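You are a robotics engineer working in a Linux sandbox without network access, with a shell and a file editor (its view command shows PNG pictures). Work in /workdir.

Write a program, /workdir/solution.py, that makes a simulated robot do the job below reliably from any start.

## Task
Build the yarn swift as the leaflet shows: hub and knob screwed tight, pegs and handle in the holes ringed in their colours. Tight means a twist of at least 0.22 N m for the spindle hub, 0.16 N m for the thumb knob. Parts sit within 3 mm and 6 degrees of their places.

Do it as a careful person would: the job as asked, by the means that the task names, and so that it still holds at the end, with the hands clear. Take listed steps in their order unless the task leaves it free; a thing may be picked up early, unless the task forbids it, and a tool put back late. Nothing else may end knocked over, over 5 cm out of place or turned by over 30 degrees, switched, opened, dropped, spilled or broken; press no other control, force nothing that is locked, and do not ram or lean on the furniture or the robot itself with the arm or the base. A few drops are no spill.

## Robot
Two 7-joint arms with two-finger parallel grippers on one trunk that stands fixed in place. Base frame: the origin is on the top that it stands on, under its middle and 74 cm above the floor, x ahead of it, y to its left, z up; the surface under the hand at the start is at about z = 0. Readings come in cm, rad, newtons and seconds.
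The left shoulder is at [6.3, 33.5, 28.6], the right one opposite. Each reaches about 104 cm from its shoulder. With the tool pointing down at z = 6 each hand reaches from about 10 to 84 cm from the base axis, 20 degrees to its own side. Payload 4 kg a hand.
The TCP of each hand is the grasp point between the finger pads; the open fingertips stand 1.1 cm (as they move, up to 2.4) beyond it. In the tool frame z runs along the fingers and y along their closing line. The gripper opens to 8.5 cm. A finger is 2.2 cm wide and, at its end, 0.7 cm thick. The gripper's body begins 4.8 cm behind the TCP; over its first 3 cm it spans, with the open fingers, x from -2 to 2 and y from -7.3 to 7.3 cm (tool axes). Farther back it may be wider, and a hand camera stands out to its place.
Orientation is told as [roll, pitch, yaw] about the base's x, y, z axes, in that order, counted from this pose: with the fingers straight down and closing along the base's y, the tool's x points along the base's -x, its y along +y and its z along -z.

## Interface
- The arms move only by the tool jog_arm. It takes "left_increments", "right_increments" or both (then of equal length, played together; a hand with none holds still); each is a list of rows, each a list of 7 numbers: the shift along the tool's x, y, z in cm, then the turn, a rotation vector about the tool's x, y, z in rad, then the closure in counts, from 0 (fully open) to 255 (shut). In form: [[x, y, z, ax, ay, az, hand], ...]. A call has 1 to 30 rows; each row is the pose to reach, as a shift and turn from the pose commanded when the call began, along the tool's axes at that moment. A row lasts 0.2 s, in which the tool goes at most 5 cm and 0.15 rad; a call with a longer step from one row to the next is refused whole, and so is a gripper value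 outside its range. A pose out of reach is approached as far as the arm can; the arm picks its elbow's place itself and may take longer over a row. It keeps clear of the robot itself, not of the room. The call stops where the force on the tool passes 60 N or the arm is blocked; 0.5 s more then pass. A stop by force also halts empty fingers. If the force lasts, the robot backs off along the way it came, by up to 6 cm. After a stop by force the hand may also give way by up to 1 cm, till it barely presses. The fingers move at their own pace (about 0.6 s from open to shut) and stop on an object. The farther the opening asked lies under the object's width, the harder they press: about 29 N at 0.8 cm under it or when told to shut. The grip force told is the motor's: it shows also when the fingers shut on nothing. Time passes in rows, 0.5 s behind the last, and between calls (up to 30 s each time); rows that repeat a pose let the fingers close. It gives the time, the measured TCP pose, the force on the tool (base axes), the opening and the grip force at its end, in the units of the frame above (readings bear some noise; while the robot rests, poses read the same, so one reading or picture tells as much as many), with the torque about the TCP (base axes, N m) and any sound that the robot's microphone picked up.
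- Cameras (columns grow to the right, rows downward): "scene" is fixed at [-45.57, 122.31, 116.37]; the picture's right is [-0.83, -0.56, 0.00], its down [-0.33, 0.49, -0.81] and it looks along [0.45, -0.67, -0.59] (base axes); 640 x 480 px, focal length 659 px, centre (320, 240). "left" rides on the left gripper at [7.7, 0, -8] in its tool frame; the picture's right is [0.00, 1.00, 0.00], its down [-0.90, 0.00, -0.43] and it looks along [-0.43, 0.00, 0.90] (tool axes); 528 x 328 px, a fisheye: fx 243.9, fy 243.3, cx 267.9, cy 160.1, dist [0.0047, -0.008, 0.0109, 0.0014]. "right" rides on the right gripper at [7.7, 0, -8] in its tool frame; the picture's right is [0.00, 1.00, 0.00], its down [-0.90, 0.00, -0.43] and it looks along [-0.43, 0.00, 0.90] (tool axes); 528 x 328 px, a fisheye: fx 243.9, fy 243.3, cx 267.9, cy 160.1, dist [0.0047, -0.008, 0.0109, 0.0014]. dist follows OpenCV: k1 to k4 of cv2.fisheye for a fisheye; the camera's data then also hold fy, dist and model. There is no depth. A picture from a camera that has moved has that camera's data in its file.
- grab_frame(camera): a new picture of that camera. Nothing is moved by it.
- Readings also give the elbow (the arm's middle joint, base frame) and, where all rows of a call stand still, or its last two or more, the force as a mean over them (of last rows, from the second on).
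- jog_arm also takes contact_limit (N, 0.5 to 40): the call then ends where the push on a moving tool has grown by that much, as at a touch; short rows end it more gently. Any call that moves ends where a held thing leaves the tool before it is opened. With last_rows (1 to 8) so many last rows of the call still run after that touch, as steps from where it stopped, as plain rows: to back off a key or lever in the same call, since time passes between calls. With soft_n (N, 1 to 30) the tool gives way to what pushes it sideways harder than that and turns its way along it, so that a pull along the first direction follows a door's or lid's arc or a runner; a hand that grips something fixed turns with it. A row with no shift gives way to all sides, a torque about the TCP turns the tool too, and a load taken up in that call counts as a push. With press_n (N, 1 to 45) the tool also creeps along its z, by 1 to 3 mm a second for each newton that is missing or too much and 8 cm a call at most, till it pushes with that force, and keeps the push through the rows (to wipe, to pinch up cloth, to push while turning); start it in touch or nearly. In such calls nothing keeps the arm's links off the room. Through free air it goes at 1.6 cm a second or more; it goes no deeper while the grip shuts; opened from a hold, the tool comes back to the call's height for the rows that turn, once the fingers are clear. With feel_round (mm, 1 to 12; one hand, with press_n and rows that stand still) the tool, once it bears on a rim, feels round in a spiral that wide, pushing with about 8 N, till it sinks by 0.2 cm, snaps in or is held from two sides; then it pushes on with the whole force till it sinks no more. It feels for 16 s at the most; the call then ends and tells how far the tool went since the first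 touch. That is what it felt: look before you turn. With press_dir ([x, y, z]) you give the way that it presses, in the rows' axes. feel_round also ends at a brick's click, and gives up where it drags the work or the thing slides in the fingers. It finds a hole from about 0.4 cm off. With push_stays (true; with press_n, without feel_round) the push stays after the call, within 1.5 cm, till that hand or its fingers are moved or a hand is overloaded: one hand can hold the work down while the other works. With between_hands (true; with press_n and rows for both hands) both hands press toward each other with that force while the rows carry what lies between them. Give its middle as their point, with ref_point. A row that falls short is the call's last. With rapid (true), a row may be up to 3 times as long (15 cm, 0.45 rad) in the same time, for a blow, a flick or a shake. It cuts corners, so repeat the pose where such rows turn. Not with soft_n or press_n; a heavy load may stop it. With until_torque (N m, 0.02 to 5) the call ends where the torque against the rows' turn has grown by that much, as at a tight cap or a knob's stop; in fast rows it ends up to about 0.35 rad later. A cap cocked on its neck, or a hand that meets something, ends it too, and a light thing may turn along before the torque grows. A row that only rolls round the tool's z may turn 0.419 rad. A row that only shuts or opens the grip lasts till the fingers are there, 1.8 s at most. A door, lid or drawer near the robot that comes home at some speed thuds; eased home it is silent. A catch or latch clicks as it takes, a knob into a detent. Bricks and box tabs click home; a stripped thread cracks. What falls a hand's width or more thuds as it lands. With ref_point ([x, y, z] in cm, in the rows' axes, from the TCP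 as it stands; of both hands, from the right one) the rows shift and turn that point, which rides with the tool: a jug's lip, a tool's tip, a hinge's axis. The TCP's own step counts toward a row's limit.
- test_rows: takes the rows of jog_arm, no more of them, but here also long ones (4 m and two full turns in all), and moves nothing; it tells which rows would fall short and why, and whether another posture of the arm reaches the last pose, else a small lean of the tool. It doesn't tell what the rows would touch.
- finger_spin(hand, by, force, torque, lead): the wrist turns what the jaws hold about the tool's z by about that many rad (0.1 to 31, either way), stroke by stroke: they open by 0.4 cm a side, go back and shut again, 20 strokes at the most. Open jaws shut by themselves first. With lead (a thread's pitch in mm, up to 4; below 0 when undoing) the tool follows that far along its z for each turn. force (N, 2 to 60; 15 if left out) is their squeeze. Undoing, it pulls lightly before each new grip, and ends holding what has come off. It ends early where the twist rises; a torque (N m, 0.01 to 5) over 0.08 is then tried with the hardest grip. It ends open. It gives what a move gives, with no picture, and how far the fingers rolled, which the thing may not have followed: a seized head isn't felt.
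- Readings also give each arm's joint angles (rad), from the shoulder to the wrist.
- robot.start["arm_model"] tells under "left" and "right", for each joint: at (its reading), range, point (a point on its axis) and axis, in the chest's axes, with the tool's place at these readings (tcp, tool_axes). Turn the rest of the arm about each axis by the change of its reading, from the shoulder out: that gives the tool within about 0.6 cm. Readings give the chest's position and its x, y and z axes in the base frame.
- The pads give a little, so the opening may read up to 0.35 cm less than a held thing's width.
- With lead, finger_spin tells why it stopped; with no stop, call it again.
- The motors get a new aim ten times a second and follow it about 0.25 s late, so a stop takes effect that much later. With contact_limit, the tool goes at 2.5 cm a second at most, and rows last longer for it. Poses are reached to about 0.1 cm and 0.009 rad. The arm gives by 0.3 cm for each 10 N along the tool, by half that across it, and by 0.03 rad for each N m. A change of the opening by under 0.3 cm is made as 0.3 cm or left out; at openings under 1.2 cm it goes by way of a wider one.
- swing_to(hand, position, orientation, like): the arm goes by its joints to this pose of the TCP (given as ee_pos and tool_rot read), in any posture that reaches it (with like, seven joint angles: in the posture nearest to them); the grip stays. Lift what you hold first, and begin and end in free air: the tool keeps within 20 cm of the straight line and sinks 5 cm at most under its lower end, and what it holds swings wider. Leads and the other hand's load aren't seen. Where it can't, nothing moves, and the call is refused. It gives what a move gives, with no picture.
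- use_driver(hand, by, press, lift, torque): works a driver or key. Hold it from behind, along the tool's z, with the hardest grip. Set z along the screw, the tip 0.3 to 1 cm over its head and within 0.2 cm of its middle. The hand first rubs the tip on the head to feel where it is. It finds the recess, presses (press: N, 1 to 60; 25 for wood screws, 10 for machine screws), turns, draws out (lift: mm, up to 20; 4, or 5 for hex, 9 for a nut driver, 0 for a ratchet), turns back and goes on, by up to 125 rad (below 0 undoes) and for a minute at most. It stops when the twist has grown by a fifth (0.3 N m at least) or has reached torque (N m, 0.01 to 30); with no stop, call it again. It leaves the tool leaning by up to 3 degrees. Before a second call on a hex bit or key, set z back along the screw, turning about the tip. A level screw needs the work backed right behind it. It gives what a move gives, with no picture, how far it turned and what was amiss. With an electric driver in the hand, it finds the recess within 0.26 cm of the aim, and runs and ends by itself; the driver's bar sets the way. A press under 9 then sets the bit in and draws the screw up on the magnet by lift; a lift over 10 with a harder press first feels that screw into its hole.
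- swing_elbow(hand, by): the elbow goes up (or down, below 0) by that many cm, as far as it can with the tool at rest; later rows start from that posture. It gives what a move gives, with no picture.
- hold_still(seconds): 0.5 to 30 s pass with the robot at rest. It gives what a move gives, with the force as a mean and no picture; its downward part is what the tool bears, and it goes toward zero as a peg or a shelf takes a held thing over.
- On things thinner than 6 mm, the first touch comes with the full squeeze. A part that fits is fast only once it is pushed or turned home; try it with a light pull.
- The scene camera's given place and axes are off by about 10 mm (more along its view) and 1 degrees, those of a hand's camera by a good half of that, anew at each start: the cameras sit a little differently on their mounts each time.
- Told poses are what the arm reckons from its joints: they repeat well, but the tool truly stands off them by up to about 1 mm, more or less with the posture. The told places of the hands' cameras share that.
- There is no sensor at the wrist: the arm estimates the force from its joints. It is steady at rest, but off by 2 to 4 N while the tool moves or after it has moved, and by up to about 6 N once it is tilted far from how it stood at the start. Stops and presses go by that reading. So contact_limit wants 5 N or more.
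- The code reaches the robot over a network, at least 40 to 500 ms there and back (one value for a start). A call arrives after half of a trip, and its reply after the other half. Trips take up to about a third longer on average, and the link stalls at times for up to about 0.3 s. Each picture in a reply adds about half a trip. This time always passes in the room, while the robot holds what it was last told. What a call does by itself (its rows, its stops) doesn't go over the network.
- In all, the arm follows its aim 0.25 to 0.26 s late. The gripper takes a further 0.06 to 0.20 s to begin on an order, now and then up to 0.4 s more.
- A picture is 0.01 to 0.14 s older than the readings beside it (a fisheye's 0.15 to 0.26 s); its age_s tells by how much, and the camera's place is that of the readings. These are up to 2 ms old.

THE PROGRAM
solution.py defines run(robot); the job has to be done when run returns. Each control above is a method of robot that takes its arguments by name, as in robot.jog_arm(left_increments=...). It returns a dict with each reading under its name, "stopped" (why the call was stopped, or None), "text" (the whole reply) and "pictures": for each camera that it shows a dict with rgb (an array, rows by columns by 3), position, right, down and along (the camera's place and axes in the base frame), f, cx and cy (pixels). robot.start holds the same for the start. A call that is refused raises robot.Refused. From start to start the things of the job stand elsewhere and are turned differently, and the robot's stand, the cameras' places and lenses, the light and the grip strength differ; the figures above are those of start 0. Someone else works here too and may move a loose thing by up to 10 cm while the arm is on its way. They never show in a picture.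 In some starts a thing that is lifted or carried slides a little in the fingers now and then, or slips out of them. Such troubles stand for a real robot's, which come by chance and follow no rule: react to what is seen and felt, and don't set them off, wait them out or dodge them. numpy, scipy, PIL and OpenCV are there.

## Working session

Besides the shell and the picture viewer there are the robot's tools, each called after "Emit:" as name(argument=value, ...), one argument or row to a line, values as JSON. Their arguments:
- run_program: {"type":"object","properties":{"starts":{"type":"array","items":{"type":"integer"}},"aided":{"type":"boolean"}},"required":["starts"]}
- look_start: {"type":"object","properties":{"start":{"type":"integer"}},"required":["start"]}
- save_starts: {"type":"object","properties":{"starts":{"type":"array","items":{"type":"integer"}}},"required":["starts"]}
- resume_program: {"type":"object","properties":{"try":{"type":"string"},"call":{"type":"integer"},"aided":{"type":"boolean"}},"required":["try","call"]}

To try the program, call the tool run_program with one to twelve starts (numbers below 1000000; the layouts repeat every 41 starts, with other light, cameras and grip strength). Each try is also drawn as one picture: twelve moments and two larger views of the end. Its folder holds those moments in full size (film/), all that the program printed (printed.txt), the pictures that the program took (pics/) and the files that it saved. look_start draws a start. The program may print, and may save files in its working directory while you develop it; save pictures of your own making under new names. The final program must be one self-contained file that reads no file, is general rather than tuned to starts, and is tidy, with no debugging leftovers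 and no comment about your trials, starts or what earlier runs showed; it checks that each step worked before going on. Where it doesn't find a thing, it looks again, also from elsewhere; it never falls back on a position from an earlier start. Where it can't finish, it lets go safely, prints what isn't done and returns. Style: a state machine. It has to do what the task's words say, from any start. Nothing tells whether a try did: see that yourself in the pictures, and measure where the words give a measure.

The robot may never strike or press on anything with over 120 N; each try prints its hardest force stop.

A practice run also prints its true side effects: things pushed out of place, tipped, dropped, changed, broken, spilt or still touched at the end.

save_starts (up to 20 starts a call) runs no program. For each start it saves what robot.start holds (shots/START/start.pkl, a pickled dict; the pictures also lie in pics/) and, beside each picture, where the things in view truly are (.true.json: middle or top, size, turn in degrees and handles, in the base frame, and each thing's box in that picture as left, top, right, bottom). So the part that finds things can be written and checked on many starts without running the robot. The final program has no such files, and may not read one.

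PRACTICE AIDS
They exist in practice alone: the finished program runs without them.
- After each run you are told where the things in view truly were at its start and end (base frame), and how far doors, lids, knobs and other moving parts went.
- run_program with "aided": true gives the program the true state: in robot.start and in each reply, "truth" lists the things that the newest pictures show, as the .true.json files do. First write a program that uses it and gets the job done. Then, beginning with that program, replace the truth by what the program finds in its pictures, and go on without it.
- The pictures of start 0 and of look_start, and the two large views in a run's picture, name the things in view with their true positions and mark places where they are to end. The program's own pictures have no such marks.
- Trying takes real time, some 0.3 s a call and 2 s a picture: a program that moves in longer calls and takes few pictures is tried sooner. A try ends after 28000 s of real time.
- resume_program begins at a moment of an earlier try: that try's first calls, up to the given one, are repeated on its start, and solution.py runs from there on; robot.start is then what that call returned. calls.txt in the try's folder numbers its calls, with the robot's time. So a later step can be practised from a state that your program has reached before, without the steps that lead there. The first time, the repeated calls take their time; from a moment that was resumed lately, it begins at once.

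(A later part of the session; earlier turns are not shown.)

Emit:
run_program(
  starts=[43,50,45,46,49,54,58,59,84,65,61,57],
  aided=true,
)

```text
start 43: the program ran to its end; ended at 1120 s after 663 calls; force stops 0; side effects: none; picture: runs/034_start43/film.png
truly, at the start (base frame, cm): studded foot bar middle [39.9, -16.4, 2.1], turned -101.0 degrees; cross foot bar middle [21.7, -2.0, 1.4], turned 47.0 degrees; bearing ring middle [32.6, 26.6, 0.4], turned 146.0 degrees; bearing ring middle [8.7, 16.1, 0.4], turned -96.0 degrees; lower arm middle [13.0, -2.3, 1.1], turned -137.0 degrees; upper arm middle [49.9, -34.1, 1.1], turned 52.0 degrees; skein peg middle [67.2, -37.1, 5.8], turned 60.0 degrees; skein peg middle [69.4, -33.2, 5.8], turned 60.0 degrees; skein peg middle [71.7, -29.3, 5.8], turned 60.0 degrees; skein peg middle [73.9, -25.4, 5.8], turned 60.0 degrees; winding handle middle [61.9, -48.3, 2.7], turned -130.0 degrees; spindle hub middle [19.1, -16.8, 1.8], turned -96.0 degrees; thumb knob middle [30.2, -36.7, 1.2], turned 26.0 degrees; yarn swift leaflet middle [58.2, 5.5, 13.3], turned -45.0 degrees; peg block middle [69.4, -33.2, 1.2], turned -30.0 degrees
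truly, at the end (base frame, cm): studded foot bar middle [39.4, -17.2, 2.1], turned 165.0 degrees; cross foot bar middle [39.4, -17.2, 1.4], turned 76.0 degrees; bearing ring middle [39.5, -17.3, 6.1], turned 101.0 degrees; lower arm middle [39.4, -17.3, 7.6], turned -14.0 degrees; upper arm middle [39.4, -17.3, 7.6], turned 76.0 degrees; skein peg middle [36.3, -29.4, 12.1], turned 76.0 degrees; skein peg middle [51.5, -20.3, 12.1], turned 78.0 degrees; skein peg middle [27.3, -14.2, 12.1], turned 107.0 degrees; winding handle middle [44.0, 0.8, 10.0], turned -71.0 degrees; spindle hub middle [39.4, -17.2, 6.7], turned 163.0 degrees; thumb knob middle [39.4, -17.2, 10.7], turned -11.0 degrees
SET_DOWN: the studded foot bar slipped out of the fingers
CARRY: the arm stopped short (stopped in row 2 (left hand): the arm was blocked (upper arm on something outside); the commanded pose is now the measured one)
CARRY: the arm stopped short (stopped in row 9 (left hand): the arm was blocked (upper arm on something outside); the commanded pose is now the measured one)
The yarn swift is built.

start 50: the program ran to its end; ended at 1034 s after 577 calls; force stops 0; side effects: none; picture: runs/034_start50/film.png
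truly, at the start (base frame, cm): studded foot bar middle [22.1, -11.6, 2.1], turned 16.0 degrees; cross foot bar middle [48.5, -3.7, 1.4], turned 92.0 degrees; bearing ring middle [30.5, 1.3, 0.4], turned 109.0 degrees; bearing ring middle [36.7, 28.4, 0.4], turned -80.0 degrees; lower arm middle [25.7, 18.9, 1.1], turned -7.0 degrees; upper arm middle [36.0, -37.1, 1.1], turned 2.0 degrees; skein peg middle [30.9, -44.2, 5.8], turned -5.0 degrees; skein peg middle [35.4, -44.6, 5.8], turned -5.0 degrees; skein peg middle [39.9, -44.9, 5.8], turned -5.0 degrees; skein peg middle [44.4, -45.3, 5.8], turned -5.0 degrees; winding handle middle [47.0, -30.0, 2.7], turned 22.0 degrees; spindle hub middle [22.9, 29.6, 1.8], turned -151.0 degrees; thumb knob middle [41.2, -20.7, 1.2], turned 122.0 degrees; peg block middle [35.4, -44.6, 1.2], turned -95.0 degrees; yarn swift leaflet middle [63.6, 2.8, 13.3], turned -88.0 degrees
truly, at the end (base frame, cm): studded foot bar middle [25.2, -17.7, 2.1], turned 0.0 degrees; cross foot bar middle [25.2, -17.7, 1.4], turned 91.0 degrees; bearing ring middle [25.1, -17.7, 9.1], turned -144.0 degrees; lower arm middle [25.1, -17.7, 7.6], turned 1.0 degrees; upper arm middle [25.1, -17.7, 7.6], turned 91.0 degrees; skein peg middle [37.6, -17.5, 12.1], turned 43.0 degrees; skein peg middle [12.7, -17.8, 12.1], turned 69.0 degrees; skein peg middle [24.9, -5.2, 12.1], turned 73.0 degrees; skein peg middle [25.4, -30.2, 12.1], turned 27.0 degrees; winding handle middle [24.7, 0.9, 10.0], turned 85.0 degrees; spindle hub middle [25.2, -17.7, 6.7], turned 134.0 degrees; thumb knob middle [25.2, -17.7, 10.7], turned 104.0 degrees; peg block middle [35.4, -44.5, 1.2], turned -95.0 degrees
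The yarn swift is built.

start 45: the program ran to its end; ended at 958 s after 556 calls; force stops 0; side effects: none; picture: runs/034_start45/film.png
truly, at the start (base frame, cm): studded foot bar middle [36.2, -15.9, 2.1], turned 106.0 degrees; cross foot bar middle [24.6, 5.4, 1.4], turned -5.0 degrees; bearing ring middle [15.9, 12.4, 0.4], turned 89.0 degrees; bearing ring middle [51.0, -4.5, 0.4], turned 143.0 degrees; lower arm middle [42.9, 18.7, 1.1], turned 2.0 degrees; upper arm middle [34.9, -35.5, 1.1], turned -1.0 degrees; skein peg middle [25.1, -42.2, 5.8], turned 4.0 degrees; skein peg middle [29.6, -41.9, 5.8], turned 4.0 degrees; skein peg middle [34.1, -41.6, 5.8], turned 4.0 degrees; skein peg middle [38.5, -41.3, 5.8], turned 4.0 degrees; winding handle middle [51.0, -28.2, 2.7], turned -35.0 degrees; spindle hub middle [47.8, 7.0, 1.8], turned 117.0 degrees; thumb knob middle [23.5, -5.2, 1.2], turned -10.0 degrees; yarn swift leaflet middle [66.0, -7.8, 13.3], turned -90.0 degrees; peg block middle [29.6, -41.9, 1.2], turned -86.0 degrees
truly, at the end (base frame, cm): studded foot bar middle [36.5, -10.5, 2.1], turned -173.0 degrees; cross foot bar middle [36.4, -10.6, 1.4], turned -83.0 degrees; bearing ring middle [36.4, -10.5, 9.1], turned 42.0 degrees; bearing ring middle [36.5, -10.5, 6.1], turned 144.0 degrees; lower arm middle [36.5, -10.5, 7.6], turned 7.0 degrees; upper arm middle [36.5, -10.5, 7.6], turned 97.0 degrees; skein peg middle [38.1, -22.9, 12.1], turned 38.0 degrees; spindle hub middle [36.5, -10.5, 6.7], turned -159.0 degrees; thumb knob middle [36.5, -10.5, 10.7], turned -41.0 degrees; felt needle pad middle [28.5, 76.0, 0.8], turned 0.0 degrees; yarn cone middle [25.5, 84.5, 3.2], turned 0.0 degrees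; yarn cone middle [34.0, 84.5, 3.2], turned 0.0 degrees; yarn cone middle [25.5, 93.0, 3.2], turned 0.0 degrees; yarn cone middle [34.0, 93.0, 3.2], turned 0.0 degrees; peg block middle [29.5, -41.7, 1.2], turned -86.0 degrees
The yarn swift is built.

start 46: the program ran to its end; ended at 1030 s after 569 calls; force stops 0; side effects: none; picture: runs/034_start46/film.png
truly, at the start (base frame, cm): studded foot bar middle [37.8, 4.6, 2.1], turned -159.0 degrees; cross foot bar middle [31.1, 29.0, 1.4], turned 170.0 degrees; bearing ring middle [17.0, 51.5, 0.4], turned 99.0 degrees; bearing ring middle [32.6, 49.1, 0.4], turned -99.0 degrees; lower arm middle [30.5, 42.2, 1.1], turned 5.0 degrees; upper arm middle [32.4, -8.7, 1.1], turned -174.0 degrees; skein peg middle [36.3, -21.6, 5.8], turned -3.0 degrees; skein peg middle [40.8, -21.8, 5.8], turned -3.0 degrees; skein peg middle [45.3, -22.0, 5.8], turned -3.0 degrees; skein peg middle [49.8, -22.2, 5.8], turned -3.0 degrees; winding handle middle [32.0, -31.9, 2.7], turned -93.0 degrees; spindle hub middle [16.1, 15.4, 1.8], turned -161.0 degrees; thumb knob middle [41.4, 18.8, 1.2], turned -49.0 degrees; peg block middle [40.8, -21.8, 1.2], turned -93.0 degrees; yarn swift leaflet middle [65.2, 8.9, 13.3], turned -90.0 degrees
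truly, at the end (base frame, cm): studded foot bar middle [27.3, 9.8, 2.1], turned 177.0 degrees; cross foot bar middle [27.3, 9.8, 1.4], turned -92.0 degrees; bearing ring middle [27.3, 9.8, 9.1], turned 9.0 degrees; lower arm middle [27.3, 9.8, 7.6], turned -3.0 degrees; upper arm middle [27.3, 9.8, 7.6], turned -93.0 degrees; skein peg middle [39.8, 9.2, 12.1], turned 31.0 degrees; skein peg middle [14.8, 10.3, 12.1], turned -14.0 degrees; skein peg middle [26.7, -2.8, 12.1], turned -1.0 degrees; skein peg middle [27.9, 22.2, 12.1], turned 55.0 degrees; winding handle middle [26.5, -8.8, 10.0], turned -46.0 degrees; spindle hub middle [27.3, 9.8, 6.7], turned 58.0 degrees; thumb knob middle [27.3, 9.8, 10.7], turned -84.0 degrees; felt needle pad middle [28.5, 96.0, 0.8], turned 0.0 degrees
The yarn swift is built.

start 49: the program ran to its end; ended at 1069 s after 605 calls; force stops 0; side effects: none; picture: runs/034_start49/film.png
truly, at the start (base frame, cm): studded foot bar middle [20.0, 18.8, 2.1], turned 68.0 degrees; cross foot bar middle [47.2, 18.2, 1.4], turned 102.0 degrees; bearing ring middle [27.8, 57.2, 0.4], turned 111.0 degrees; bearing ring middle [37.4, 24.9, 0.4], turned 115.0 degrees; lower arm middle [29.4, 43.4, 1.1], turned -10.0 degrees; upper arm middle [48.4, -22.2, 1.1], turned 2.0 degrees; skein peg middle [39.7, -2.3, 5.8], turned -30.0 degrees; skein peg middle [43.6, -4.6, 5.8], turned -30.0 degrees; skein peg middle [47.5, -6.8, 5.8], turned -30.0 degrees; skein peg middle [51.4, -9.1, 5.8], turned -30.0 degrees; winding handle middle [15.6, -7.5, 2.7], turned -156.0 degrees; spindle hub middle [50.0, 52.4, 1.8], turned 10.0 degrees; thumb knob middle [30.6, 26.0, 1.2], turned 161.0 degrees; peg block middle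 [43.6, -4.6, 1.2], turned -120.0 degrees; yarn swift leaflet middle [66.4, 21.7, 13.3], turned -89.0 degrees
truly, at the end (base frame, cm): studded foot bar middle [22.6, 13.8, 2.1], turned 12.0 degrees; cross foot bar middle [22.7, 13.9, 1.4], turned 102.0 degrees; bearing ring middle [22.6, 13.8, 9.1], turned 23.0 degrees; lower arm middle [22.6, 13.8, 7.6], turned 12.0 degrees; upper arm middle [22.6, 13.8, 7.6], turned -78.0 degrees; skein peg middle [34.9, 16.5, 12.1], turned -18.0 degrees; skein peg middle [10.4, 11.1, 12.1], turned 18.0 degrees; skein peg middle [25.3, 1.6, 12.1], turned 3.0 degrees; skein peg middle [19.9, 26.0, 12.1], turned 18.0 degrees; winding handle middle [26.6, -4.4, 10.0], turned 160.0 degrees; spindle hub middle [22.6, 13.8, 6.7], turned 127.0 degrees; thumb knob middle [22.6, 13.8, 10.7], turned -107.0 degrees
PICK: the studded foot bar isn't where it was
The yarn swift is built.

start 54: the program ran to its end; ended at 1232 s after 575 calls; force stops 0; side effects: none; picture: runs/034_start54/film.png
truly, at the start (base frame, cm): studded foot bar middle [34.1, 0.3, 2.1], turned -158.0 degrees; cross foot bar middle [40.2, 56.4, 1.4], turned 170.0 degrees; bearing ring middle [37.2, 32.5, 0.4], turned 166.0 degrees; bearing ring middle [29.8, 30.3, 0.4], turned 124.0 degrees; lower arm middle [26.6, 44.5, 1.1], turned 177.0 degrees; upper arm middle [36.8, -10.1, 1.1], turned 1.0 degrees; skein peg middle [22.6, -27.0, 5.8], turned 23.0 degrees; skein peg middle [26.7, -25.2, 5.8], turned 23.0 degrees; skein peg middle [30.9, -23.5, 5.8], turned 23.0 degrees; skein peg middle [35.0, -21.7, 5.8], turned 23.0 degrees; winding handle middle [49.8, -29.4, 2.7], turned 169.0 degrees; spindle hub middle [45.2,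 22.3, 1.8], turned -30.0 degrees; thumb knob middle [30.6, 15.9, 1.2], turned -60.0 degrees; yarn swift leaflet middle [63.5, 18.0, 13.3], turned -97.0 degrees; peg block middle [26.7, -25.2, 1.2], turned -67.0 degrees
truly, at the end (base frame, cm): studded foot bar middle [31.3, 6.2, 2.1], turned 154.0 degrees; cross foot bar middle [31.3, 6.1, 1.4], turned 64.0 degrees; bearing ring middle [31.3, 6.2, 9.1], turned 80.0 degrees; lower arm middle [31.3, 6.2, 7.6], turned 155.0 degrees; upper arm middle [31.3, 6.2, 7.6], turned 65.0 degrees; skein peg middle [26.0, -5.1, 12.1], turned 38.0 degrees; skein peg middle [42.6, 0.8, 12.1], turned 54.0 degrees; skein peg middle [20.0, 11.4, 12.1], turned 39.0 degrees; skein peg middle [36.6, 17.5, 12.1], turned 53.0 degrees; winding handle middle [39.2, 23.0, 10.0], turned -147.0 degrees; spindle hub middle [31.3, 6.2, 6.7], turned 135.0 degrees; thumb knob middle [31.3, 6.2, 10.7], turned -32.0 degrees; felt needle pad middle [28.5, 96.0, 0.8], turned 0.0 degrees
PICK: the cross foot bar isn't where it was
The yarn swift is built.

start 58: the program ran to its end; ended at 1026 s after 622 calls; force stops 0; side effects: none; picture: runs/034_start58/film.png
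truly, at the start (base frame, cm): studded foot bar middle [14.9, 13.9, 2.1], turned 164.0 degrees; cross foot bar middle [48.6, 32.3, 1.4], turned -88.0 degrees; bearing ring middle [21.2, 60.2, 0.4], turned 58.0 degrees; bearing ring middle [41.9, 24.6, 0.4], turned 173.0 degrees; lower arm middle [23.7, 46.4, 1.1], turned -174.0 degrees; upper arm middle [43.0, -4.9, 1.1], turned -1.0 degrees; skein peg middle [36.1, -13.1, 5.8], turned -19.0 degrees; skein peg middle [40.4, -14.5, 5.8], turned -19.0 degrees; skein peg middle [44.6, -16.0, 5.8], turned -19.0 degrees; skein peg middle [48.9, -17.4, 5.8], turned -19.0 degrees; winding handle middle [39.5, 6.0, 2.7], turned -83.0 degrees; spindle hub middle [19.6, 29.2, 1.8], turned 93.0 degrees; thumb knob middle [26.8, 23.0, 1.2], turned -172.0 degrees; peg block middle [40.4, -14.5, 1.2], turned -109.0 degrees; yarn swift leaflet middle [64.9, 20.1, 13.3], turned -91.0 degrees
truly, at the end (base frame, cm): studded foot bar middle [27.7, 10.8, 2.1], turned 54.0 degrees; cross foot bar middle [27.7, 10.7, 1.4], turned 144.0 degrees; bearing ring middle [27.7, 10.8, 9.1], turned -48.0 degrees; lower arm middle [27.7, 10.8, 7.6], turned 54.0 degrees; upper arm middle [27.7, 10.8, 7.6], turned -37.0 degrees; skein peg middle [20.3, 0.7, 12.1], turned 14.0 degrees; skein peg middle [35.1, 20.9, 12.1], turned 15.0 degrees; skein peg middle [37.7, 3.4, 12.1], turned 0.0 degrees; skein peg middle [17.6, 18.3, 12.1], turned 40.0 degrees; winding handle middle [42.6, -0.3, 10.0], turned -100.0 degrees; spindle hub middle [27.7, 10.8, 6.7], turned 153.0 degrees; thumb knob middle [27.7, 10.8, 10.7], turned -172.0 degrees
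The yarn swift is built.

start 59: the program ran to its end; ended at 1301 s after 613 calls; force stops 0; side effects: none; picture: runs/034_start59/film.png
truly, at the start (base frame, cm): studded foot bar middle [32.0, -14.2, 2.1], turned 85.0 degrees; cross foot bar middle [10.5, -17.1, 1.4], turned -145.0 degrees; bearing ring middle [39.2, 2.8, 0.4], turned 31.0 degrees; bearing ring middle [24.1, 26.9, 0.4], turned 134.0 degrees; lower arm middle [25.5, 9.7, 1.1], turned 5.0 degrees; upper arm middle [46.9, -41.5, 1.1], turned -3.0 degrees; skein peg middle [27.6, -49.0, 5.8], turned -10.0 degrees; skein peg middle [32.0, -49.8, 5.8], turned -10.0 degrees; skein peg middle [36.4, -50.6, 5.8], turned -10.0 degrees; skein peg middle [40.8, -51.4, 5.8], turned -10.0 degrees; winding handle middle [46.9, -52.4, 2.7], turned -120.0 degrees; spindle hub middle [33.4, 22.8, 1.8], turned 96.0 degrees; thumb knob middle [35.7, -33.6, 1.2], turned -159.0 degrees; yarn swift leaflet middle [60.8, -13.5, 13.3], turned -91.0 degrees; peg block middle [32.0, -49.8, 1.2], turned -100.0 degrees
truly, at the end (base frame, cm): studded foot bar middle [29.4, -7.5, 2.1], turned 80.0 degrees; cross foot bar middle [29.3, -7.4, 1.4], turned -10.0 degrees; lower arm middle [29.4, -7.5, 7.6], turned -100.0 degrees; upper arm middle [29.4, -7.5, 7.6], turned -10.0 degrees; skein peg middle [27.2, -19.9, 12.1], turned 68.0 degrees; skein peg middle [31.6, 4.8, 12.1], turned 80.0 degrees; skein peg middle [41.7, -9.6, 12.1], turned 50.0 degrees; skein peg middle [17.0, -5.4, 12.1], turned 79.0 degrees; winding handle middle [47.7, -10.7, 10.0], turned -73.0 degrees; spindle hub middle [29.4, -7.5, 6.7], turned 116.0 degrees; thumb knob middle [29.4, -7.5, 10.7], turned 6.0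 degrees; peg block middle [31.9, -50.1, 1.2], turned -100.0 degrees
PICK: the fingers found 0.0 cm where the cross foot bar is 3.6 cm wide
PICK: the cross foot bar isn't where it was
The yarn swift is built.

start 84: the program ran to its end; ended at 1090 s after 574 calls; force stops 0; side effects: none; picture: runs/034_start84/film.png
truly, at the start (base frame, cm): studded foot bar middle [39.9, -16.4, 2.1], turned -101.0 degrees; cross foot bar middle [21.7, -2.0, 1.4], turned 47.0 degrees; bearing ring middle [32.6, 26.6, 0.4], turned 146.0 degrees; bearing ring middle [8.7, 16.1, 0.4], turned -96.0 degrees; lower arm middle [13.0, -2.3, 1.1], turned -137.0 degrees; upper arm middle [49.9, -34.1, 1.1], turned 52.0 degrees; skein peg middle [67.2, -37.0, 5.8], turned 60.0 degrees; skein peg middle [69.4, -33.2, 5.8], turned 60.0 degrees; skein peg middle [71.7, -29.3, 5.8], turned 60.0 degrees; skein peg middle [73.9, -25.4, 5.8], turned 60.0 degrees; winding handle middle [61.9, -48.3, 2.7], turned -130.0 degrees; spindle hub middle [19.1, -16.8, 1.8], turned -96.0 degrees; thumb knob middle [30.2, -36.7, 1.2], turned 26.0 degrees; yarn swift leaflet middle [58.2, 5.5, 13.3], turned -45.0 degrees; peg block middle [69.4, -33.2, 1.2], turned -30.0 degrees
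truly, at the end (base frame, cm): studded foot bar middle [38.2, -16.9, 2.1], turned -171.0 degrees; cross foot bar middle [38.2, -16.8, 1.4], turned 100.0 degrees; bearing ring middle [38.2, -16.9, 9.1], turned -155.0 degrees; lower arm middle [38.2, -16.9, 7.6], turned -171.0 degrees; upper arm middle [38.2, -16.9, 7.6], turned 99.0 degrees; skein peg middle [40.2, -29.3, 12.1], turned 75.0 degrees; skein peg middle [36.1, -4.6, 12.1], turned 104.0 degrees; skein peg middle [25.8, -18.9, 12.1], turned 89.0 degrees; skein peg middle [50.5, -14.8, 12.1], turned 75.0 degrees; winding handle middle [35.1, 1.4, 10.0], turned -70.0 degrees; spindle hub middle [38.2, -16.9, 6.7], turned 139.0 degrees; thumb knob middle [38.2, -16.9, 10.7], turned 56.0 degrees
The yarn swift is built.

start 65: the program ran to its end; ended at 1039 s after 591 calls; force stops 0; side effects: none; picture: runs/034_start65/film.png
truly, at the start (base frame, cm): studded foot bar middle [22.8, 11.0, 2.1], turned -6.0 degrees; cross foot bar middle [44.2, 30.3, 1.4], turned -119.0 degrees; bearing ring middle [34.3, 62.6, 0.4], turned -83.0 degrees; bearing ring middle [24.0, 25.0, 0.4], turned -109.0 degrees; lower arm middle [42.2, 47.4, 1.1], turned 1.0 degrees; upper arm middle [29.0, 0.0, 1.1], turned 4.0 degrees; skein peg middle [30.1, -17.1, 5.8], turned -9.0 degrees; skein peg middle [34.6, -17.9, 5.8], turned -9.0 degrees; skein peg middle [39.0, -18.6, 5.8], turned -9.0 degrees; skein peg middle [43.5, -19.3, 5.8], turned -9.0 degrees; winding handle middle [18.7, -15.3, 2.7], turned -111.0 degrees; spindle hub middle [15.9, 51.7, 1.8], turned -13.0 degrees; thumb knob middle [43.6, 11.0, 1.2], turned -66.0 degrees; yarn swift leaflet middle [64.5, 21.1, 13.3], turned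 -91.0 degrees; peg block middle [34.6, -17.9, 1.2], turned -99.0 degrees
truly, at the end (base frame, cm): studded foot bar middle [32.7, 27.4, 2.1], turned 66.0 degrees; cross foot bar middle [32.6, 27.5, 1.4], turned -23.0 degrees; bearing ring middle [33.8, 29.1, 9.1], turned -140.0 degrees; lower arm middle [32.7, 27.3, 7.6], turned -114.0 degrees; upper arm middle [32.7, 27.3, 7.6], turned -25.0 degrees; skein peg middle [30.1, -17.1, 5.8], turned -9.0 degrees; skein peg middle [34.6, -17.9, 5.8], turned -9.0 degrees; skein peg middle [39.0, -18.6, 5.8], turned -9.0 degrees; skein peg middle [43.5, -19.3, 5.8], turned -9.0 degrees; winding handle middle [18.7, -15.3, 2.7], turned -111.0 degrees; spindle hub middle [32.7, 27.4, 6.7], turned 106.0 degrees; thumb knob middle [43.6, 11.0, 1.2], turned -66.0 degrees
PICK: the fingers found 0.0 cm where the studded foot bar is 3.6 cm wide
PICK: the studded foot bar isn't where it was
CARRY: the arm stopped short (stopped in row 20 (left hand): the held thing left the tool; the commanded pose is now the measured one)
RECOVER: the bearing ring slipped out of the fingers
PICK: the bearing ring isn't where it was
PICK: the bearing ring isn't where it was
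SEARCH: didn't find the bearing ring
SEARCH: didn't find the bearing ring
Not done: bearing ring, thumb knob, skein peg, skein peg, skein peg, skein peg, winding handle

start 61: the program ran to its end; ended at 1179 s after 579 calls; force stops 0; side effects: none; picture: runs/034_start61/film.png
truly, at the start (base frame, cm): studded foot bar middle [15.5, -12.4, 2.1], turned -76.0 degrees; cross foot bar middle [29.0, -13.7, 1.4], turned 110.0 degrees; bearing ring middle [16.6, 7.8, 0.4], turned 97.0 degrees; bearing ring middle [31.5, 7.9, 0.4], turned -31.0 degrees; lower arm middle [13.8, 20.5, 1.1], turned 173.0 degrees; upper arm middle [39.0, -34.5, 1.1], turned 0.0 degrees; skein peg middle [21.9, -41.0, 5.8], turned -7.0 degrees; skein peg middle [26.4, -41.5, 5.8], turned -7.0 degrees; skein peg middle [30.8, -42.1, 5.8], turned -7.0 degrees; skein peg middle [35.3, -42.6, 5.8], turned -7.0 degrees; winding handle middle [45.6, -48.9, 2.7], turned -115.0 degrees; spindle hub middle [46.5, 29.2, 1.8], turned 1.0 degrees; thumb knob middle [40.7, 1.4, 1.2], turned 94.0 degrees; yarn swift leaflet middle [60.3, -0.1, 13.3], turned -108.0 degrees; peg block middle [26.4, -41.5, 1.2], turned -97.0 degrees
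truly, at the end (base frame, cm): studded foot bar middle [19.8, -11.0, 2.1], turned -84.0 degrees; cross foot bar middle [19.7, -11.0, 1.4], turned 7.0 degrees; bearing ring middle [19.8, -11.1, 9.1], turned -38.0 degrees; lower arm middle [19.8, -11.1, 7.6], turned -84.0 degrees; upper arm middle [19.8, -11.1, 7.6], turned 7.0 degrees; skein peg middle [18.3, 1.3, 12.1], turned 92.0 degrees; skein peg middle [21.2, -23.6, 12.1], turned 44.0 degrees; skein peg middle [32.2, -9.6, 12.1], turned 46.0 degrees; skein peg middle [7.4, -12.6, 12.1], turned 62.0 degrees; winding handle middle [38.2, -9.0, 10.0], turned -60.0 degrees; spindle hub middle [19.8, -11.0, 6.7], turned -160.0 degrees; thumb knob middle [19.8, -11.0, 10.7], turned 174.0 degrees; felt needle pad middle [28.5, 76.0, 0.8], turned 0.0 degrees; yarn cone middle [25.5, 84.5, 3.2], turned 0.0 degrees; yarn cone middle [34.0, 84.5, 3.2], turned 0.0 degrees; yarn cone middle [25.5, 93.0, 3.2], turned 0.0 degrees
PICK: the fingers met something 1.4 cm above the cross foot bar
The yarn swift is built.

start 57: the program ran to its end; ended at 1100 s after 556 calls; force stops 0; side effects: none; picture: runs/034_start57/film.png
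truly, at the start (base frame, cm): studded foot bar middle [36.0, 25.2, 2.1], turned -6.0 degrees; cross foot bar middle [29.5, 35.8, 1.4], turned -2.0 degrees; bearing ring middle [36.2, 63.8, 0.4], turned -63.0 degrees; bearing ring middle [46.4, 41.2, 0.4], turned 164.0 degrees; lower arm middle [28.1, 52.1, 1.1], turned -170.0 degrees; upper arm middle [32.3, -6.6, 1.1], turned 178.0 degrees; skein peg middle [36.6, -16.9, 5.8], turned 7.0 degrees; skein peg middle [41.1, -16.3, 5.8], turned 7.0 degrees; skein peg middle [45.5, -15.7, 5.8], turned 7.0 degrees; skein peg middle [50.0, -15.2, 5.8], turned 7.0 degrees; winding handle middle [52.3, 6.1, 2.7], turned 133.0 degrees; spindle hub middle [45.6, 63.5, 1.8], turned 37.0 degrees; thumb knob middle [20.0, 16.7, 1.2], turned -5.0 degrees; peg block middle [41.1, -16.3, 1.2], turned -83.0 degrees; yarn swift leaflet middle [65.6, 22.5, 13.3], turned -92.0 degrees
truly, at the end (base frame, cm): studded foot bar middle [33.4, 11.5, 2.1], turned 31.0 degrees; cross foot bar middle [33.4, 11.5, 1.4], turned -59.0 degrees; bearing ring middle [33.4, 11.5, 9.1], turned -155.0 degrees; lower arm middle [33.4, 11.5, 7.6], turned 31.0 degrees; upper arm middle [33.5, 11.5, 7.6], turned -59.0 degrees; skein peg middle [27.1, 22.3, 12.1], turned 54.0 degrees; skein peg middle [22.7, 5.1, 12.1], turned 49.0 degrees; skein peg middle [44.2, 17.9, 12.1], turned 34.0 degrees; skein peg middle [39.8, 0.7, 12.1], turned 36.0 degrees; winding handle middle [42.9, -4.5, 10.0], turned 132.0 degrees; spindle hub middle [33.4, 11.5, 6.7], turned 133.0 degrees; thumb knob middle [33.4, 11.5, 10.7], turned -25.0 degrees
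The yarn swift is built.
```

```bash
cd /workdir; cat dev/ps_a.txt | cut -c1-220 | head -70; cat dev/lg.sh; grep -n "TROUBLE" runs/034_start{43,65,59,61}/log.txt | cut -c1-200; grep -c CRASH runs/034_*/log.txt
```

```text
5 OK  738s/24 spind> spind> MOVElower DROPupper1 DROPskein0 skein>  
20 OK  768s/25 spind> DROPbeari1 MOVEbeari DROPskein0 MOVEskein TURN skein> TURN  
21 BAD 666s/126 MOVEstudd DROPbeari1 MOVEthumb DROPskein0  {'PLAN: found no way to take the skein peg': 9, 'Not done: skein peg, winding handle': 1}
8 BAD 704s/99 spind> MOVEbeari DROPbeari1 DROPskein0 TURN  {'PLAN: found no way to take the skein peg': 9, 'Not done: skein peg, winding handle': 1}
11 OK  681s/14 MOVEcross MOVEspind spind> DROPlower1 DROPskein0 skein$13 {'PICK:skein': 2} 
8 BAD 669s/92 spind> MOVEbeari DROPbeari1 DROPskein0  {'PLAN: found no way to take the skein peg': 9, 'Not done: skein peg, winding handle': 1}
0 BAD 828s/36 spind> DROPupper0 upper> TIP_ thumb> DROPskein0 skein> MOVEwindi {'TIP_:upper': 6} {'PLAN: found no way to take the winding handle': 9, 'Not done: winding handle': 1}
1 OK  750s/26 thumb> spind> spind> MOVEbeari MOVEbeari DROPskein0 DROPskein0 skein>  
2 OK  702s/20 DROPstudd1 spind> MOVEbeari DROPskein0  
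3 OK  708s/19 spind> DROPbeari1 MOVEthumb DROPskein0 MOVEskein skein>  
4 OK  713s/22 thumb> spind> DROPlower1 upper$11 DROPskein0 MOVEskein skein> skein>  
5 OK  716s/22 MOVEstudd DROPstudd1 spind> spind> DROPskein0 skein>  
6 OK  677s/11 spind> DROPlower1 MOVEupper DROPskein0 MOVEwindi  
7 OK  798s/34 MOVEstudd thumb> MOVEcross spind> DROPskein0 TURN skein> DROPskein0 skein> TURN TURN  
8 OK  673s/11 MOVEspind spind> MOVEbeari DROPskein0 DROPskein0  
9 OK  728s/15 MOVEcross spind> DROPspind0 spind> spind> upper$7 DROPthumb1  
10 OK  730s/14 spind> spind> MOVEbeari DROPskein0 DROPwindi0 windi>  
11 OK  726s/18 spind> DROPspind0 spind> spind> MOVEbeari MOVElower DROPskein0  
12 OK  748s/16 spind> DROPspind0 spind> spind> MOVEbeari DROPthumb0 thumb> thumb>  
13 OK  788s/14 MOVEstudd thumb> spind> spind> DROPupper0 upper> TIP_ MOVEbeari DROPthumb1 {'TIP_:upper': 2} 
14 OK  710s/21 MOVEstudd spind> DROPcross1 MOVEupper DROPskein0 skein> skein>  
15 OK  734s/20 spind> spind> MOVEthumb DROPthumb1 DROPskein0 skein> skein>  
16 BAD 767s/53 DROPstudd0 studd> TIP_ spind> MOVEupper MOVEwindi DROPwindi0 TURN {'TIP_:studd': 5} {'PLAN: found no way to take the winding handle': 8, 'Not done: winding handle': 1}
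17 OK  738s/18 MOVEstudd spind> spind> windi> DROPbeari1 DROPthumb1  
18 OK  674s/12 MOVEstudd spind> DROPspind0 spind> DROPbeari1 {'PICK:beari': 2, 'CARR:beari': 1} 
19 OK  713s/11 MOVEcross spind> MOVEthumb DROPskein0 DROPwindi0 windi>  
20 OK  741s/14 spind> DROPbeari1 MOVEbeari DROPskein0 skein> MOVEwindi  
21 OK  745s/13 MOVEstudd DROPcross1 MOVEthumb TURN DROPskein0 skein> TURN  
22 OK  666s/10 DROPstudd1 spind> DROPupper1 MOVEbeari MOVEwindi  
23 OK  681s/9 MOVEstudd spind> DROPskein0 DROPskein0  
24 OK  671s/11 spind> DROPlower1 DROPupper1  
25 OK  664s/11 DROPstudd1 MOVEcross thumb> MOVEspind spind> DROPbeari1  
26 OK  717s/11 DROPcross0 cross> TIP_ spind> DROPbeari1 MOVEupper MOVEwindi  
27 OK  694s/12 DROPstudd1 spind> DROPspind0 spind> MOVElower  
28 OK  725s/19 spind> DROPspind0 spind> MOVElower DROPskein0 skein> {'CARR:windi': 3} 
29 OK  681s/12 spind> DROPspind0 spind> DROPskein0 skein$8 {'CARR:skein': 1} 
0 OK  744s/25 spind> thumb> DROPskein0 skein> MOVEwindi windi$6 DROPwindi0 windi$6 {'PICK:windi': 2} 
1 BAD 770s/66 thumb> spind> DROPspind0 spind> MOVEupper DROPwindi0  {'PLAN: found no way to take the winding handle': 8, 'Not done: winding handle': 1}
2 BAD 692s/75 spind> DROPupper1 DROPskein0 MOVEskein  {'PLAN: found no way to take the skein peg': 9, 'Not done: skein peg, winding handle': 1}
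3 OK  702s/28 spind> MOVEbeari DROPskein0 MOVEskein skein> DROPskein0 skein>  
4 OK  658s/11 DROPcross1 spind> DROPspind0 spind> MOVElower upper> SLID  
5 OK  672s/10 MOVEspind spind> DROPbeari1 DROPskein0 skein$9  
6 OK  722s/16 spind> MOVEbeari DROPskein0 skein$8 DROPwindi0 windi>  
7 OK  772s/30 thumb> DROPcross1 spind> MOVEbeari DROPskein0 MOVEskein TURN skein> TURN  
8 OK  745s/16 MOVEstudd spind> MOVEbeari DROPlower1 DROPwindi0 windi>  
9 OK  680s/14 spind> spind> MOVEbeari DROPbeari1 upper$6 DROPupper1  
10 OK  846s/16 DROPcross-1 cross> TIP_ cross> TIP_ spind> spind> MOVEbeari DROPthumb-1 thumb> thumb> {'TIP_:cross': 4, 'PICK:thumb': 3, 'CARR:thumb': 3} 
11 OK  743s/17 spind> spind> MOVEupper MOVEbeari DROPthumb1 thumb> DROPskein0 skein$10  
12 OK  686s/20 spind> MOVEupper DROPupper1 MOVEthumb DROPskein0 skein>  
13 OK  796s/32 MOVEstudd thumb> spind> spind> MOVEthumb DROPskein0 DROPskein0 skein> skein>  
14 OK  687s/21 spind> MOVEbeari DROPbeari1 MOVEthumb DROPskein0 skein>  
15 OK  648s/11 spind> DROPspind0 spind> MOVEbeari DROPbeari1 MOVElower  
16 OK  717s/21 spind> MOVElower MOVEbeari DROPbeari1 DROPskein0 skein>  
17 OK  744s/15 MOVEstudd DROPcross1 spind> spind> windi> DROPskein0 skein$7  
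18 OK  673s/9 MOVEstudd spind> DROPspind0 spind> MOVElower DROPskein0  
19 OK  767s/11 DROPstudd1 MOVEcross DROPcross-1 cross> TIP_ cross> TIP_ spind> {'TIP_:cross': 12} 
20 OK  689s/10 MOVEstudd cross> DROPcross1 spind> DROPspind0 spind> MOVEbeari  
21 OK  756s/17 MOVEspind DROPlower0 lower> TIP_ MOVEupper DROPskein0 skein>  
22 OK  763s/13 MOVEspind spind> MOVElower DROPupper0 upper> TIP_ DROPskein0 {'TIP_:upper': 7, 'SEAR:upper': 1} 
23 OK  719s/12 DROPstudd0 studd> TIP_ MOVEspind spind> DROPbeari1 MOVEthumb {'TIP_:studd': 5} 
24 OK  788s/13 thumb> DROPcross0 cross> TIP_ spind> DROPskein0 MOVEwindi  
25 OK  737s/15 DROPstudd1 thumb> spind> MOVEbeari MOVEbeari DROPwindi0 TURN TURN  
26 OK  648s/9 MOVEspind spind> DROPupper1 DROPskein0  
27 OK  782s/16 MOVEstudd DROPstudd0 studd> TIP_ spind> spind> DROPupper0 upper> TIP_  
28 OK  717s/12 MOVEcross spind> DROPspind0 spind> DROPbeari1 MOVEthumb  
29 OK  708s/12 MOVEstudd spind> spind> DROPlower1 DROPthumb1  
#!/bin/bash
# lg.sh run [from to]
cat /workdir/runs/$1/log.txt | sed -e 's/ tilt 0.0\/0//g' -e 's/  */ /g' | awk -v a=${2:-0} -v b=${3:-99999} '$1>=a && $1<=b' | cut -c1-200
runs/034_start43/log.txt:37: 100.3 TROUBLE SET_DOWN the studded foot bar slipped out of the fingers 
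runs/034_start43/log.txt:103: 222.9 TROUBLE CARRY the arm stopped short (stopped in row 2 (left hand): the arm was blocked (upper arm on something outside); the commanded pose is now the measured one)
runs/034_start43/log.txt:109: 232.4 TROUBLE CARRY the arm stopped short (stopped in row 9 (left hand): the arm was blocked (upper arm on something outside); the commanded pose is now the measured one)
runs/034_start65/log.txt:34: 111.0 TROUBLE PICK the fingers found 0.0 cm where the studded foot bar is 3.6 cm wide 
runs/034_start65/log.txt:45: 134.4 TROUBLE PICK the studded foot bar isn't where it was 
runs/034_start65/log.txt:225: 645.8 TROUBLE CARRY the arm stopped short (stopped in row 20 (left hand): the held thing left the tool; the commanded pose is now the measured one) 
runs/034_start65/log.txt:227: 648.5 TROUBLE RECOVER the bearing ring slipped out of the fingers 
runs/034_start65/log.txt:242: 673.2 TROUBLE PICK the bearing ring isn't where it was 
runs/034_start65/log.txt:258: 720.4 TROUBLE PICK the bearing ring isn't where it was 
runs/034_start65/log.txt:293: 879.0 TROUBLE SEARCH didn't find the bearing ring 
runs/034_start65/log.txt:327:1034.9 TROUBLE SEARCH didn't find the bearing ring 
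runs/034_start59/log.txt:45: 156.4 TROUBLE PICK the fingers found 0.0 cm where the cross foot bar is 3.6 cm wide 
runs/034_start59/log.txt:53: 173.4 TROUBLE PICK the cross foot bar isn't where it was 
runs/034_start61/log.txt:45: 134.1 TROUBLE PICK the fingers met something 1.4 cm above the cross foot bar 
runs/034_start43/log.txt:0
runs/034_start45/log.txt:0
runs/034_start46/log.txt:0
runs/034_start49/log.txt:0
runs/034_start50/log.txt:0
runs/034_start54/log.txt:0
runs/034_start57/log.txt:0
runs/034_start58/log.txt:0
runs/034_start59/log.txt:0
runs/034_start61/log.txt:0
runs/034_start65/log.txt:0
runs/034_start84/log.txt:0
```

View /workdir/runs/034_start65/film.png

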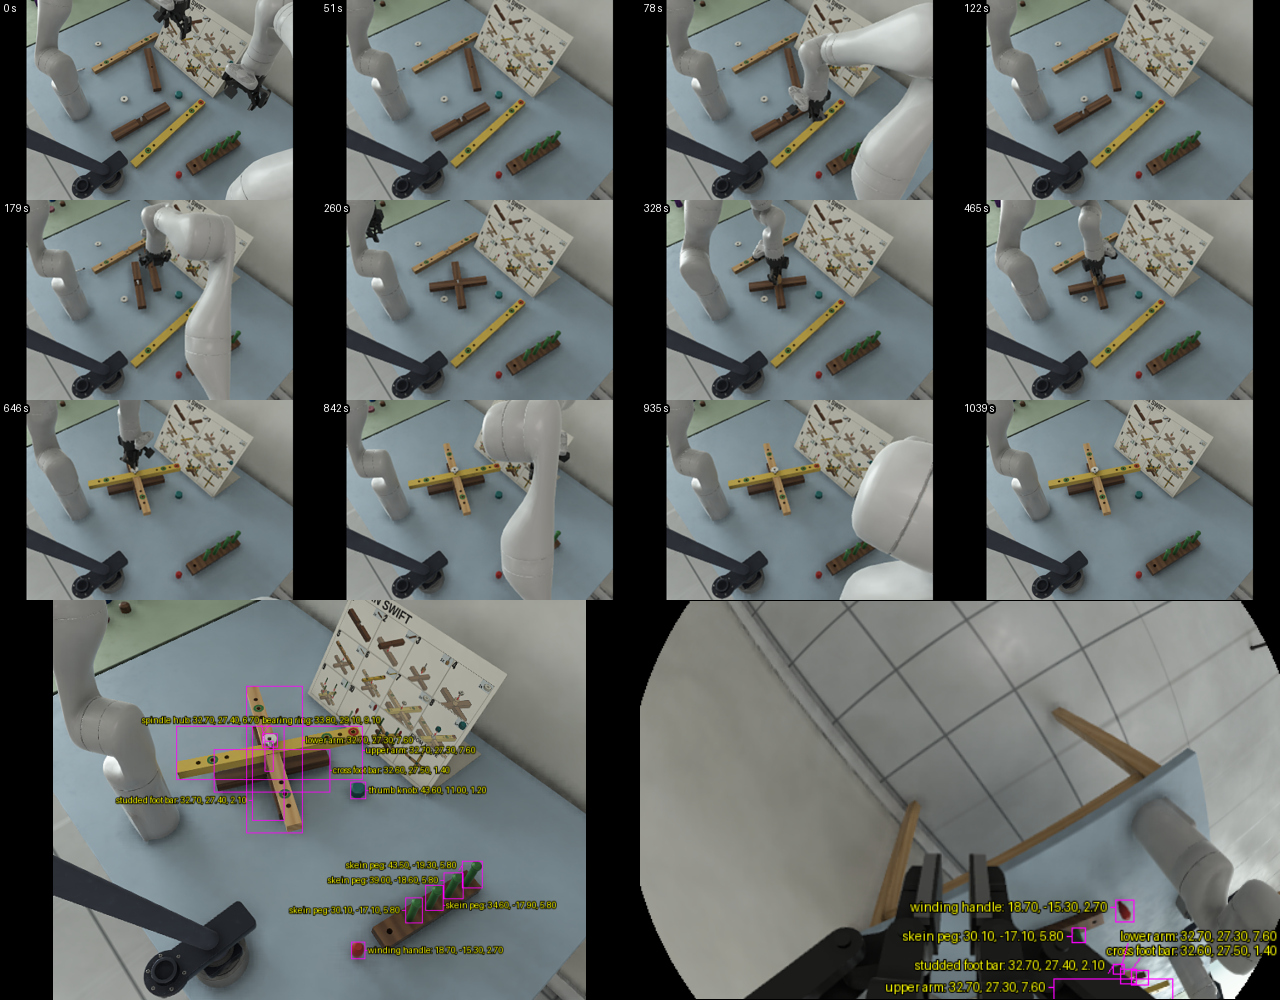

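```bash
cd /workdir; dev/lg.sh 034_start65 630 900; echo; dev/lg.sh 034_start43 195 262
```

```text
 633.5 confirm bearing ring matched 0.76 like 1.0 sight 1.0 moved [-0.03 0.05] [bearing [ 0.04 0.01 -0. ] ]
 638.1 grasp off [-0.01 0.05 0.01]
 641.3 CARRY bearing ring
 645.8 | ['stopped in row 20 (left hand): the held thing left the tool'] z 15.6 F [-1.5 0.5 2. ]
 645.8 TROUBLE CARRY the arm stopped short (stopped in row 20 (left hand): the held thing left the tool; the commanded pose is now the measured one) 
 645.8 RECOVER bearing ring
 648.5 TROUBLE RECOVER the bearing ring slipped out of the fingers 
 648.5 RECOVER bearing ring
 649.3 SEARCH bearing ring
 660.9 sits bearing ring [0.01 0.01 0.24] matched 0.02 like 0.17 1.52 [bearing [-1.1 -1.79 0.24] ]
 660.9 find fallen bearing ring 0 0.0 False 
 660.9 find fallen bearing ring 2.4 0.72 [-4.76 40.49 3.2 ] [bearing [-37.46 13.09 -2.9 ] tilt 0.6/0]
 660.9 find fallen bearing ring 8.7 0.0 False 
 660.9 settle bearing ring [0.03]
 660.9 settled [-4.76 40.49 0.4 ] [-0. 0. 1.] [bearing [-37.46 13.09 -5.7 ] ]
 660.9 PLAN bearing ring
 660.9 saved, call 355 real 984.47
 660.9 try bearing ring left 3.7 from [ 2.54 13.58 2.69 3.22 -0.49 -0. ] to [-0.2 27.71 11.39 3.61 -0.49 -0. ] open 4.9 True True
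 660.9 PICK bearing ring
 671.2 elbow left [-1.93 0.55 0.89 2.39 -0.4 0.93 0.55] [-2.41 0.43 0.23 2.38 -0.11 0.84 0.12] 2.0
 673.2 confirm bearing ring matched 0.0 like 0.0 sight 1.0 moved [0. 0.] [bearing [-37.46 13.09 -5.7 ] ]
 673.2 TROUBLE PICK the bearing ring isn't where it was 
 673.2 RECOVER bearing ring
 676.6 SEARCH bearing ring
 690.2 find fallen bearing ring 0 0.0 False 
 690.2 find fallen bearing ring 2.4 0.0 False 
 690.2 find fallen bearing ring 8.7 0.0 False 
 698.3 elbow left [-0.54 0.33 -1.14 1.99 0.34 1.04 1.2 ] [-0.01 0.17 -0.43 2. 0.08 0.99 1.49] 2.1
 708.8 find fallen bearing ring 0 0.0 False 
 708.8 find fallen bearing ring 2.4 0.83 [39.09 82.05 3.11] [bearing [ 5.29 52.95 -5.99] tilt 89.2/0]
 708.8 settle bearing ring [0.65, 0.61]
 708.8 settled [38.92 84.66 1.54] [-1. -0.01 0. ] [bearing [ 5.12 55.56 -7.56] tilt 90.0/0]
 708.8 PLAN bearing ring
 708.8 saved, call 384 real 1038.55
 708.8 try bearing ring left 2.71 from [ 1. 61.26 3.28 5.05 -0. 0. ] to [ 0.7 41.87 3.28 4.83 -0. 0. ] open 4.9 True True
 708.8 PICK bearing ring
 720.4 confirm bearing ring matched 0.09 like 0.0 sight 1.0 moved [-0.45 -0.47] [bearing [ 4.68 55.11 -7.56] tilt 90.0/0]
 720.4 TROUBLE PICK the bearing ring isn't where it was 
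 720.4 RECOVER bearing ring
 723.5 SEARCH bearing ring
 734.9 find fallen bearing ring 0 0.0 False 
 734.9 find fallen bearing ring 2.4 0.0 False 
 734.9 find fallen bearing ring 8.7 0.0 False 
 742.4 elbow left [-0.38 0.24 -0.9 1.98 0.23 1.02 1.32] [-0.09 0.18 -0.55 1.99 0.11 1. 1.45] 1.5
 752.3 find fallen bearing ring 0 0.0 False 
 752.3 find fallen bearing ring 2.4 0.0 False 
 752.3 find fallen bearing ring 8.7 0.0 False 
 773.7 find fallen bearing ring 0 0.0 False 
 773.7 find fallen bearing ring 2.4 0.0 False 
 773.7 find fallen bearing ring 8.7 0.0 False 
 792.2 find fallen bearing ring 0 0.0 False 
 792.2 find fallen bearing ring 2.4 0.0 False 
 792.2 find fallen bearing ring 8.7 0.0 False 
 808.3 find fallen bearing ring 0 0.0 False 
 808.3 find fallen bearing ring 2.4 0.0 False 
 808.3 find fallen bearing ring 8.7 0.0 False 
 819.5 elbow right [ 0.43 0.37 -0.98 1.88 0.36 1.07 -0.38] [ 0.84 0.25 -0.4 1.9 0.12 1.02 -0.13] 1.9
 825.6 elbow right [ 0.59 0.3 -0.73 1.89 0.23 1.03 1.33] [ 0.83 0.25 -0.41 1.9 0.12 1.02 1.45] 1.4
 827.0 find fallen bearing ring 0 0.0 False 
 827.0 find fallen bearing ring 2.4 0.0 False 
 827.0 find fallen bearing ring 8.7 0.0 False 
 840.4 find fallen bearing ring 0 0.0 False 
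 840.4 find fallen bearing ring 2.4 0.0 False 
 840.4 find fallen bearing ring 8.7 0.0 False 
 849.9 elbow right [-0.25 0.32 1.09 1.53 -0.27 1.47 -0.82] [-0.36 0.27 0.91 1.53 -0.21 1.45 -0.9 ] 1.2
 862.5 elbow left [-0.97 0.15 0.73 2.04 -0.12 0.99 -1.42] [-0.97 0.15 0.73 2.04 -0.12 0.99 -1.42] 0.9
 863.4 find fallen bearing ring 0 0.0 False 
 863.4 find fallen bearing ring 2.4 0.0 False 
 863.4 find fallen bearing ring 8.7 0.0 False 
 879.0 find fallen bearing ring 0 0.0 False 
 879.0 find fallen bearing ring 2.4 0.0 False 
 879.0 find fallen bearing ring 8.7 0.0 False 
 879.0 TROUBLE SEARCH didn't find the bearing ring 
 879.0 RECOVER bearing ring
 880.5 SEARCH bearing ring
 883.4 elbow right [-0.26 0.3 1.08 1.54 -0.27 1.46 1.44] [-0.38 0.26 0.89 1.53 -0.2 1.44 1.37] 1.2
 895.7 find fallen bearing ring 0 0.0 False 
 895.7 find fallen bearing ring 2.4 0.0 False 
 895.7 find fallen bearing ring 8.7 0.0 False 

 199.1 set down -0.13
 202.5 confirm spindle hub matched 0.81 like 1.0 sight 1.0 moved [-0.3 -0.06] [spindle [-0.09 -0.11 -0.02] tilt 90.0/90]
 202.5 PLAN spindle hub
 202.5 saved, call 128 real 287.92
 202.5 try spindle hub left 3.35 from [-1.15 43.42 2.89 2.64 -0.61 0. ] to [-1.15 43.8 2.47 2.64 0.96 -0. ] open 5.38 True True
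 202.5 PICK spindle hub
 206.7 confirm spindle hub matched 0.65 like 0.98 sight 1.0 moved [0.04 0.14] [spindle [-0.07 0.03 -0.02] tilt 90.0/90]
 211.3 grasp off [-0.04 -0.08 -0.09]
 214.6 CARRY spindle hub
 222.9 | ['the left upper arm leant on something, up to 103 N', 'hardest press of base, trunk or arm so far: 93 N', 'stopped in row 2 (left hand): the arm was blocked (upper arm on something outside)'
 222.9 TROUBLE CARRY the arm stopped short (stopped in row 2 (left hand): the arm was blocked (upper arm on something outside); the commanded pose is now the measured one) 
 222.9 RECOVER spindle hub
 222.9 elbow left [-0.26 0.78 -1.47 2.36 -1.25 -0.22 2.13] [-0.23 0.62 -1.29 2.36 0.08 -0.06 0.78] 3.9
 229.8 | ['hardest press of base, trunk or arm so far: 93 N'] z 26.5 F [-0.6 4. -4.3]
 229.8 CARRY spindle hub
 232.4 | ['the left upper arm leant on something, up to 43 N', 'hardest press of base, trunk or arm so far: 93 N', 'stopped in row 9 (left hand): the arm was blocked (upper arm on something outside)']
 232.4 TROUBLE CARRY the arm stopped short (stopped in row 9 (left hand): the arm was blocked (upper arm on something outside); the commanded pose is now the measured one) 
 232.4 RECOVER spindle hub
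 232.4 elbow left [-0.07 0.93 -1.03 2.48 0.21 -0.46 0.95] [ 0.42 0.62 -0.27 2.49 0.97 -0.81 0.08] 2.9
 238.1 | ['hardest press of base, trunk or arm so far: 93 N'] z 19.45 F [-0.2 3.8 -7.2]
 238.1 CARRY spindle hub
 241.0 | ['hardest press of base, trunk or arm so far: 93 N'] z 5.0 F [ 0.7 4.3 -4.1]
 241.0 SET_DOWN spindle hub
 241.0 hold 1.51 1.51 slid [ 0.1 -0.01 0.17] 0.15 [spindle [ 0.01 -0.16 -0.15] tilt 0.2/0]
 243.2 | ['hardest press of base, trunk or arm so far: 93 N'] z 3.76 F [ 0.6 3.6 -3.7]
 245.9 | ['hardest press of base, trunk or arm so far: 93 N'] z 2.46 F [ 0.3 2.3 -2.7]
 245.9 set down -0.1
 247.2 | ['hardest press of base, trunk or arm so far: 93 N'] z 2.45 F [ 0.4 2. -3.9]
 249.0 | ['hardest press of base, trunk or arm so far: 93 N'] z 9.47 F [-0.8 3.8 -4.9]
 249.0 confirm spindle hub matched 0.9 like 0.89 sight 1.0 moved [-0.04 0. ] [spindle [-0.09 -0.13 0. ] ]
 249.0 PLAN spindle hub
 249.0 saved, call 155 real 353.58
 249.0 UNTANGLE spindle hub
 253.9 | ['hardest press of base, trunk or arm so far: 93 N'] z 36.01 F [-1.9 2.3 -2.7]
 253.9 swing left [ 1.4 0.04 0.38 1.91 3.06 -0.46 -1.49] [ 0.84 0.06 -0.21 1.89 0.01 0.46 1.56] 9.7 None
```

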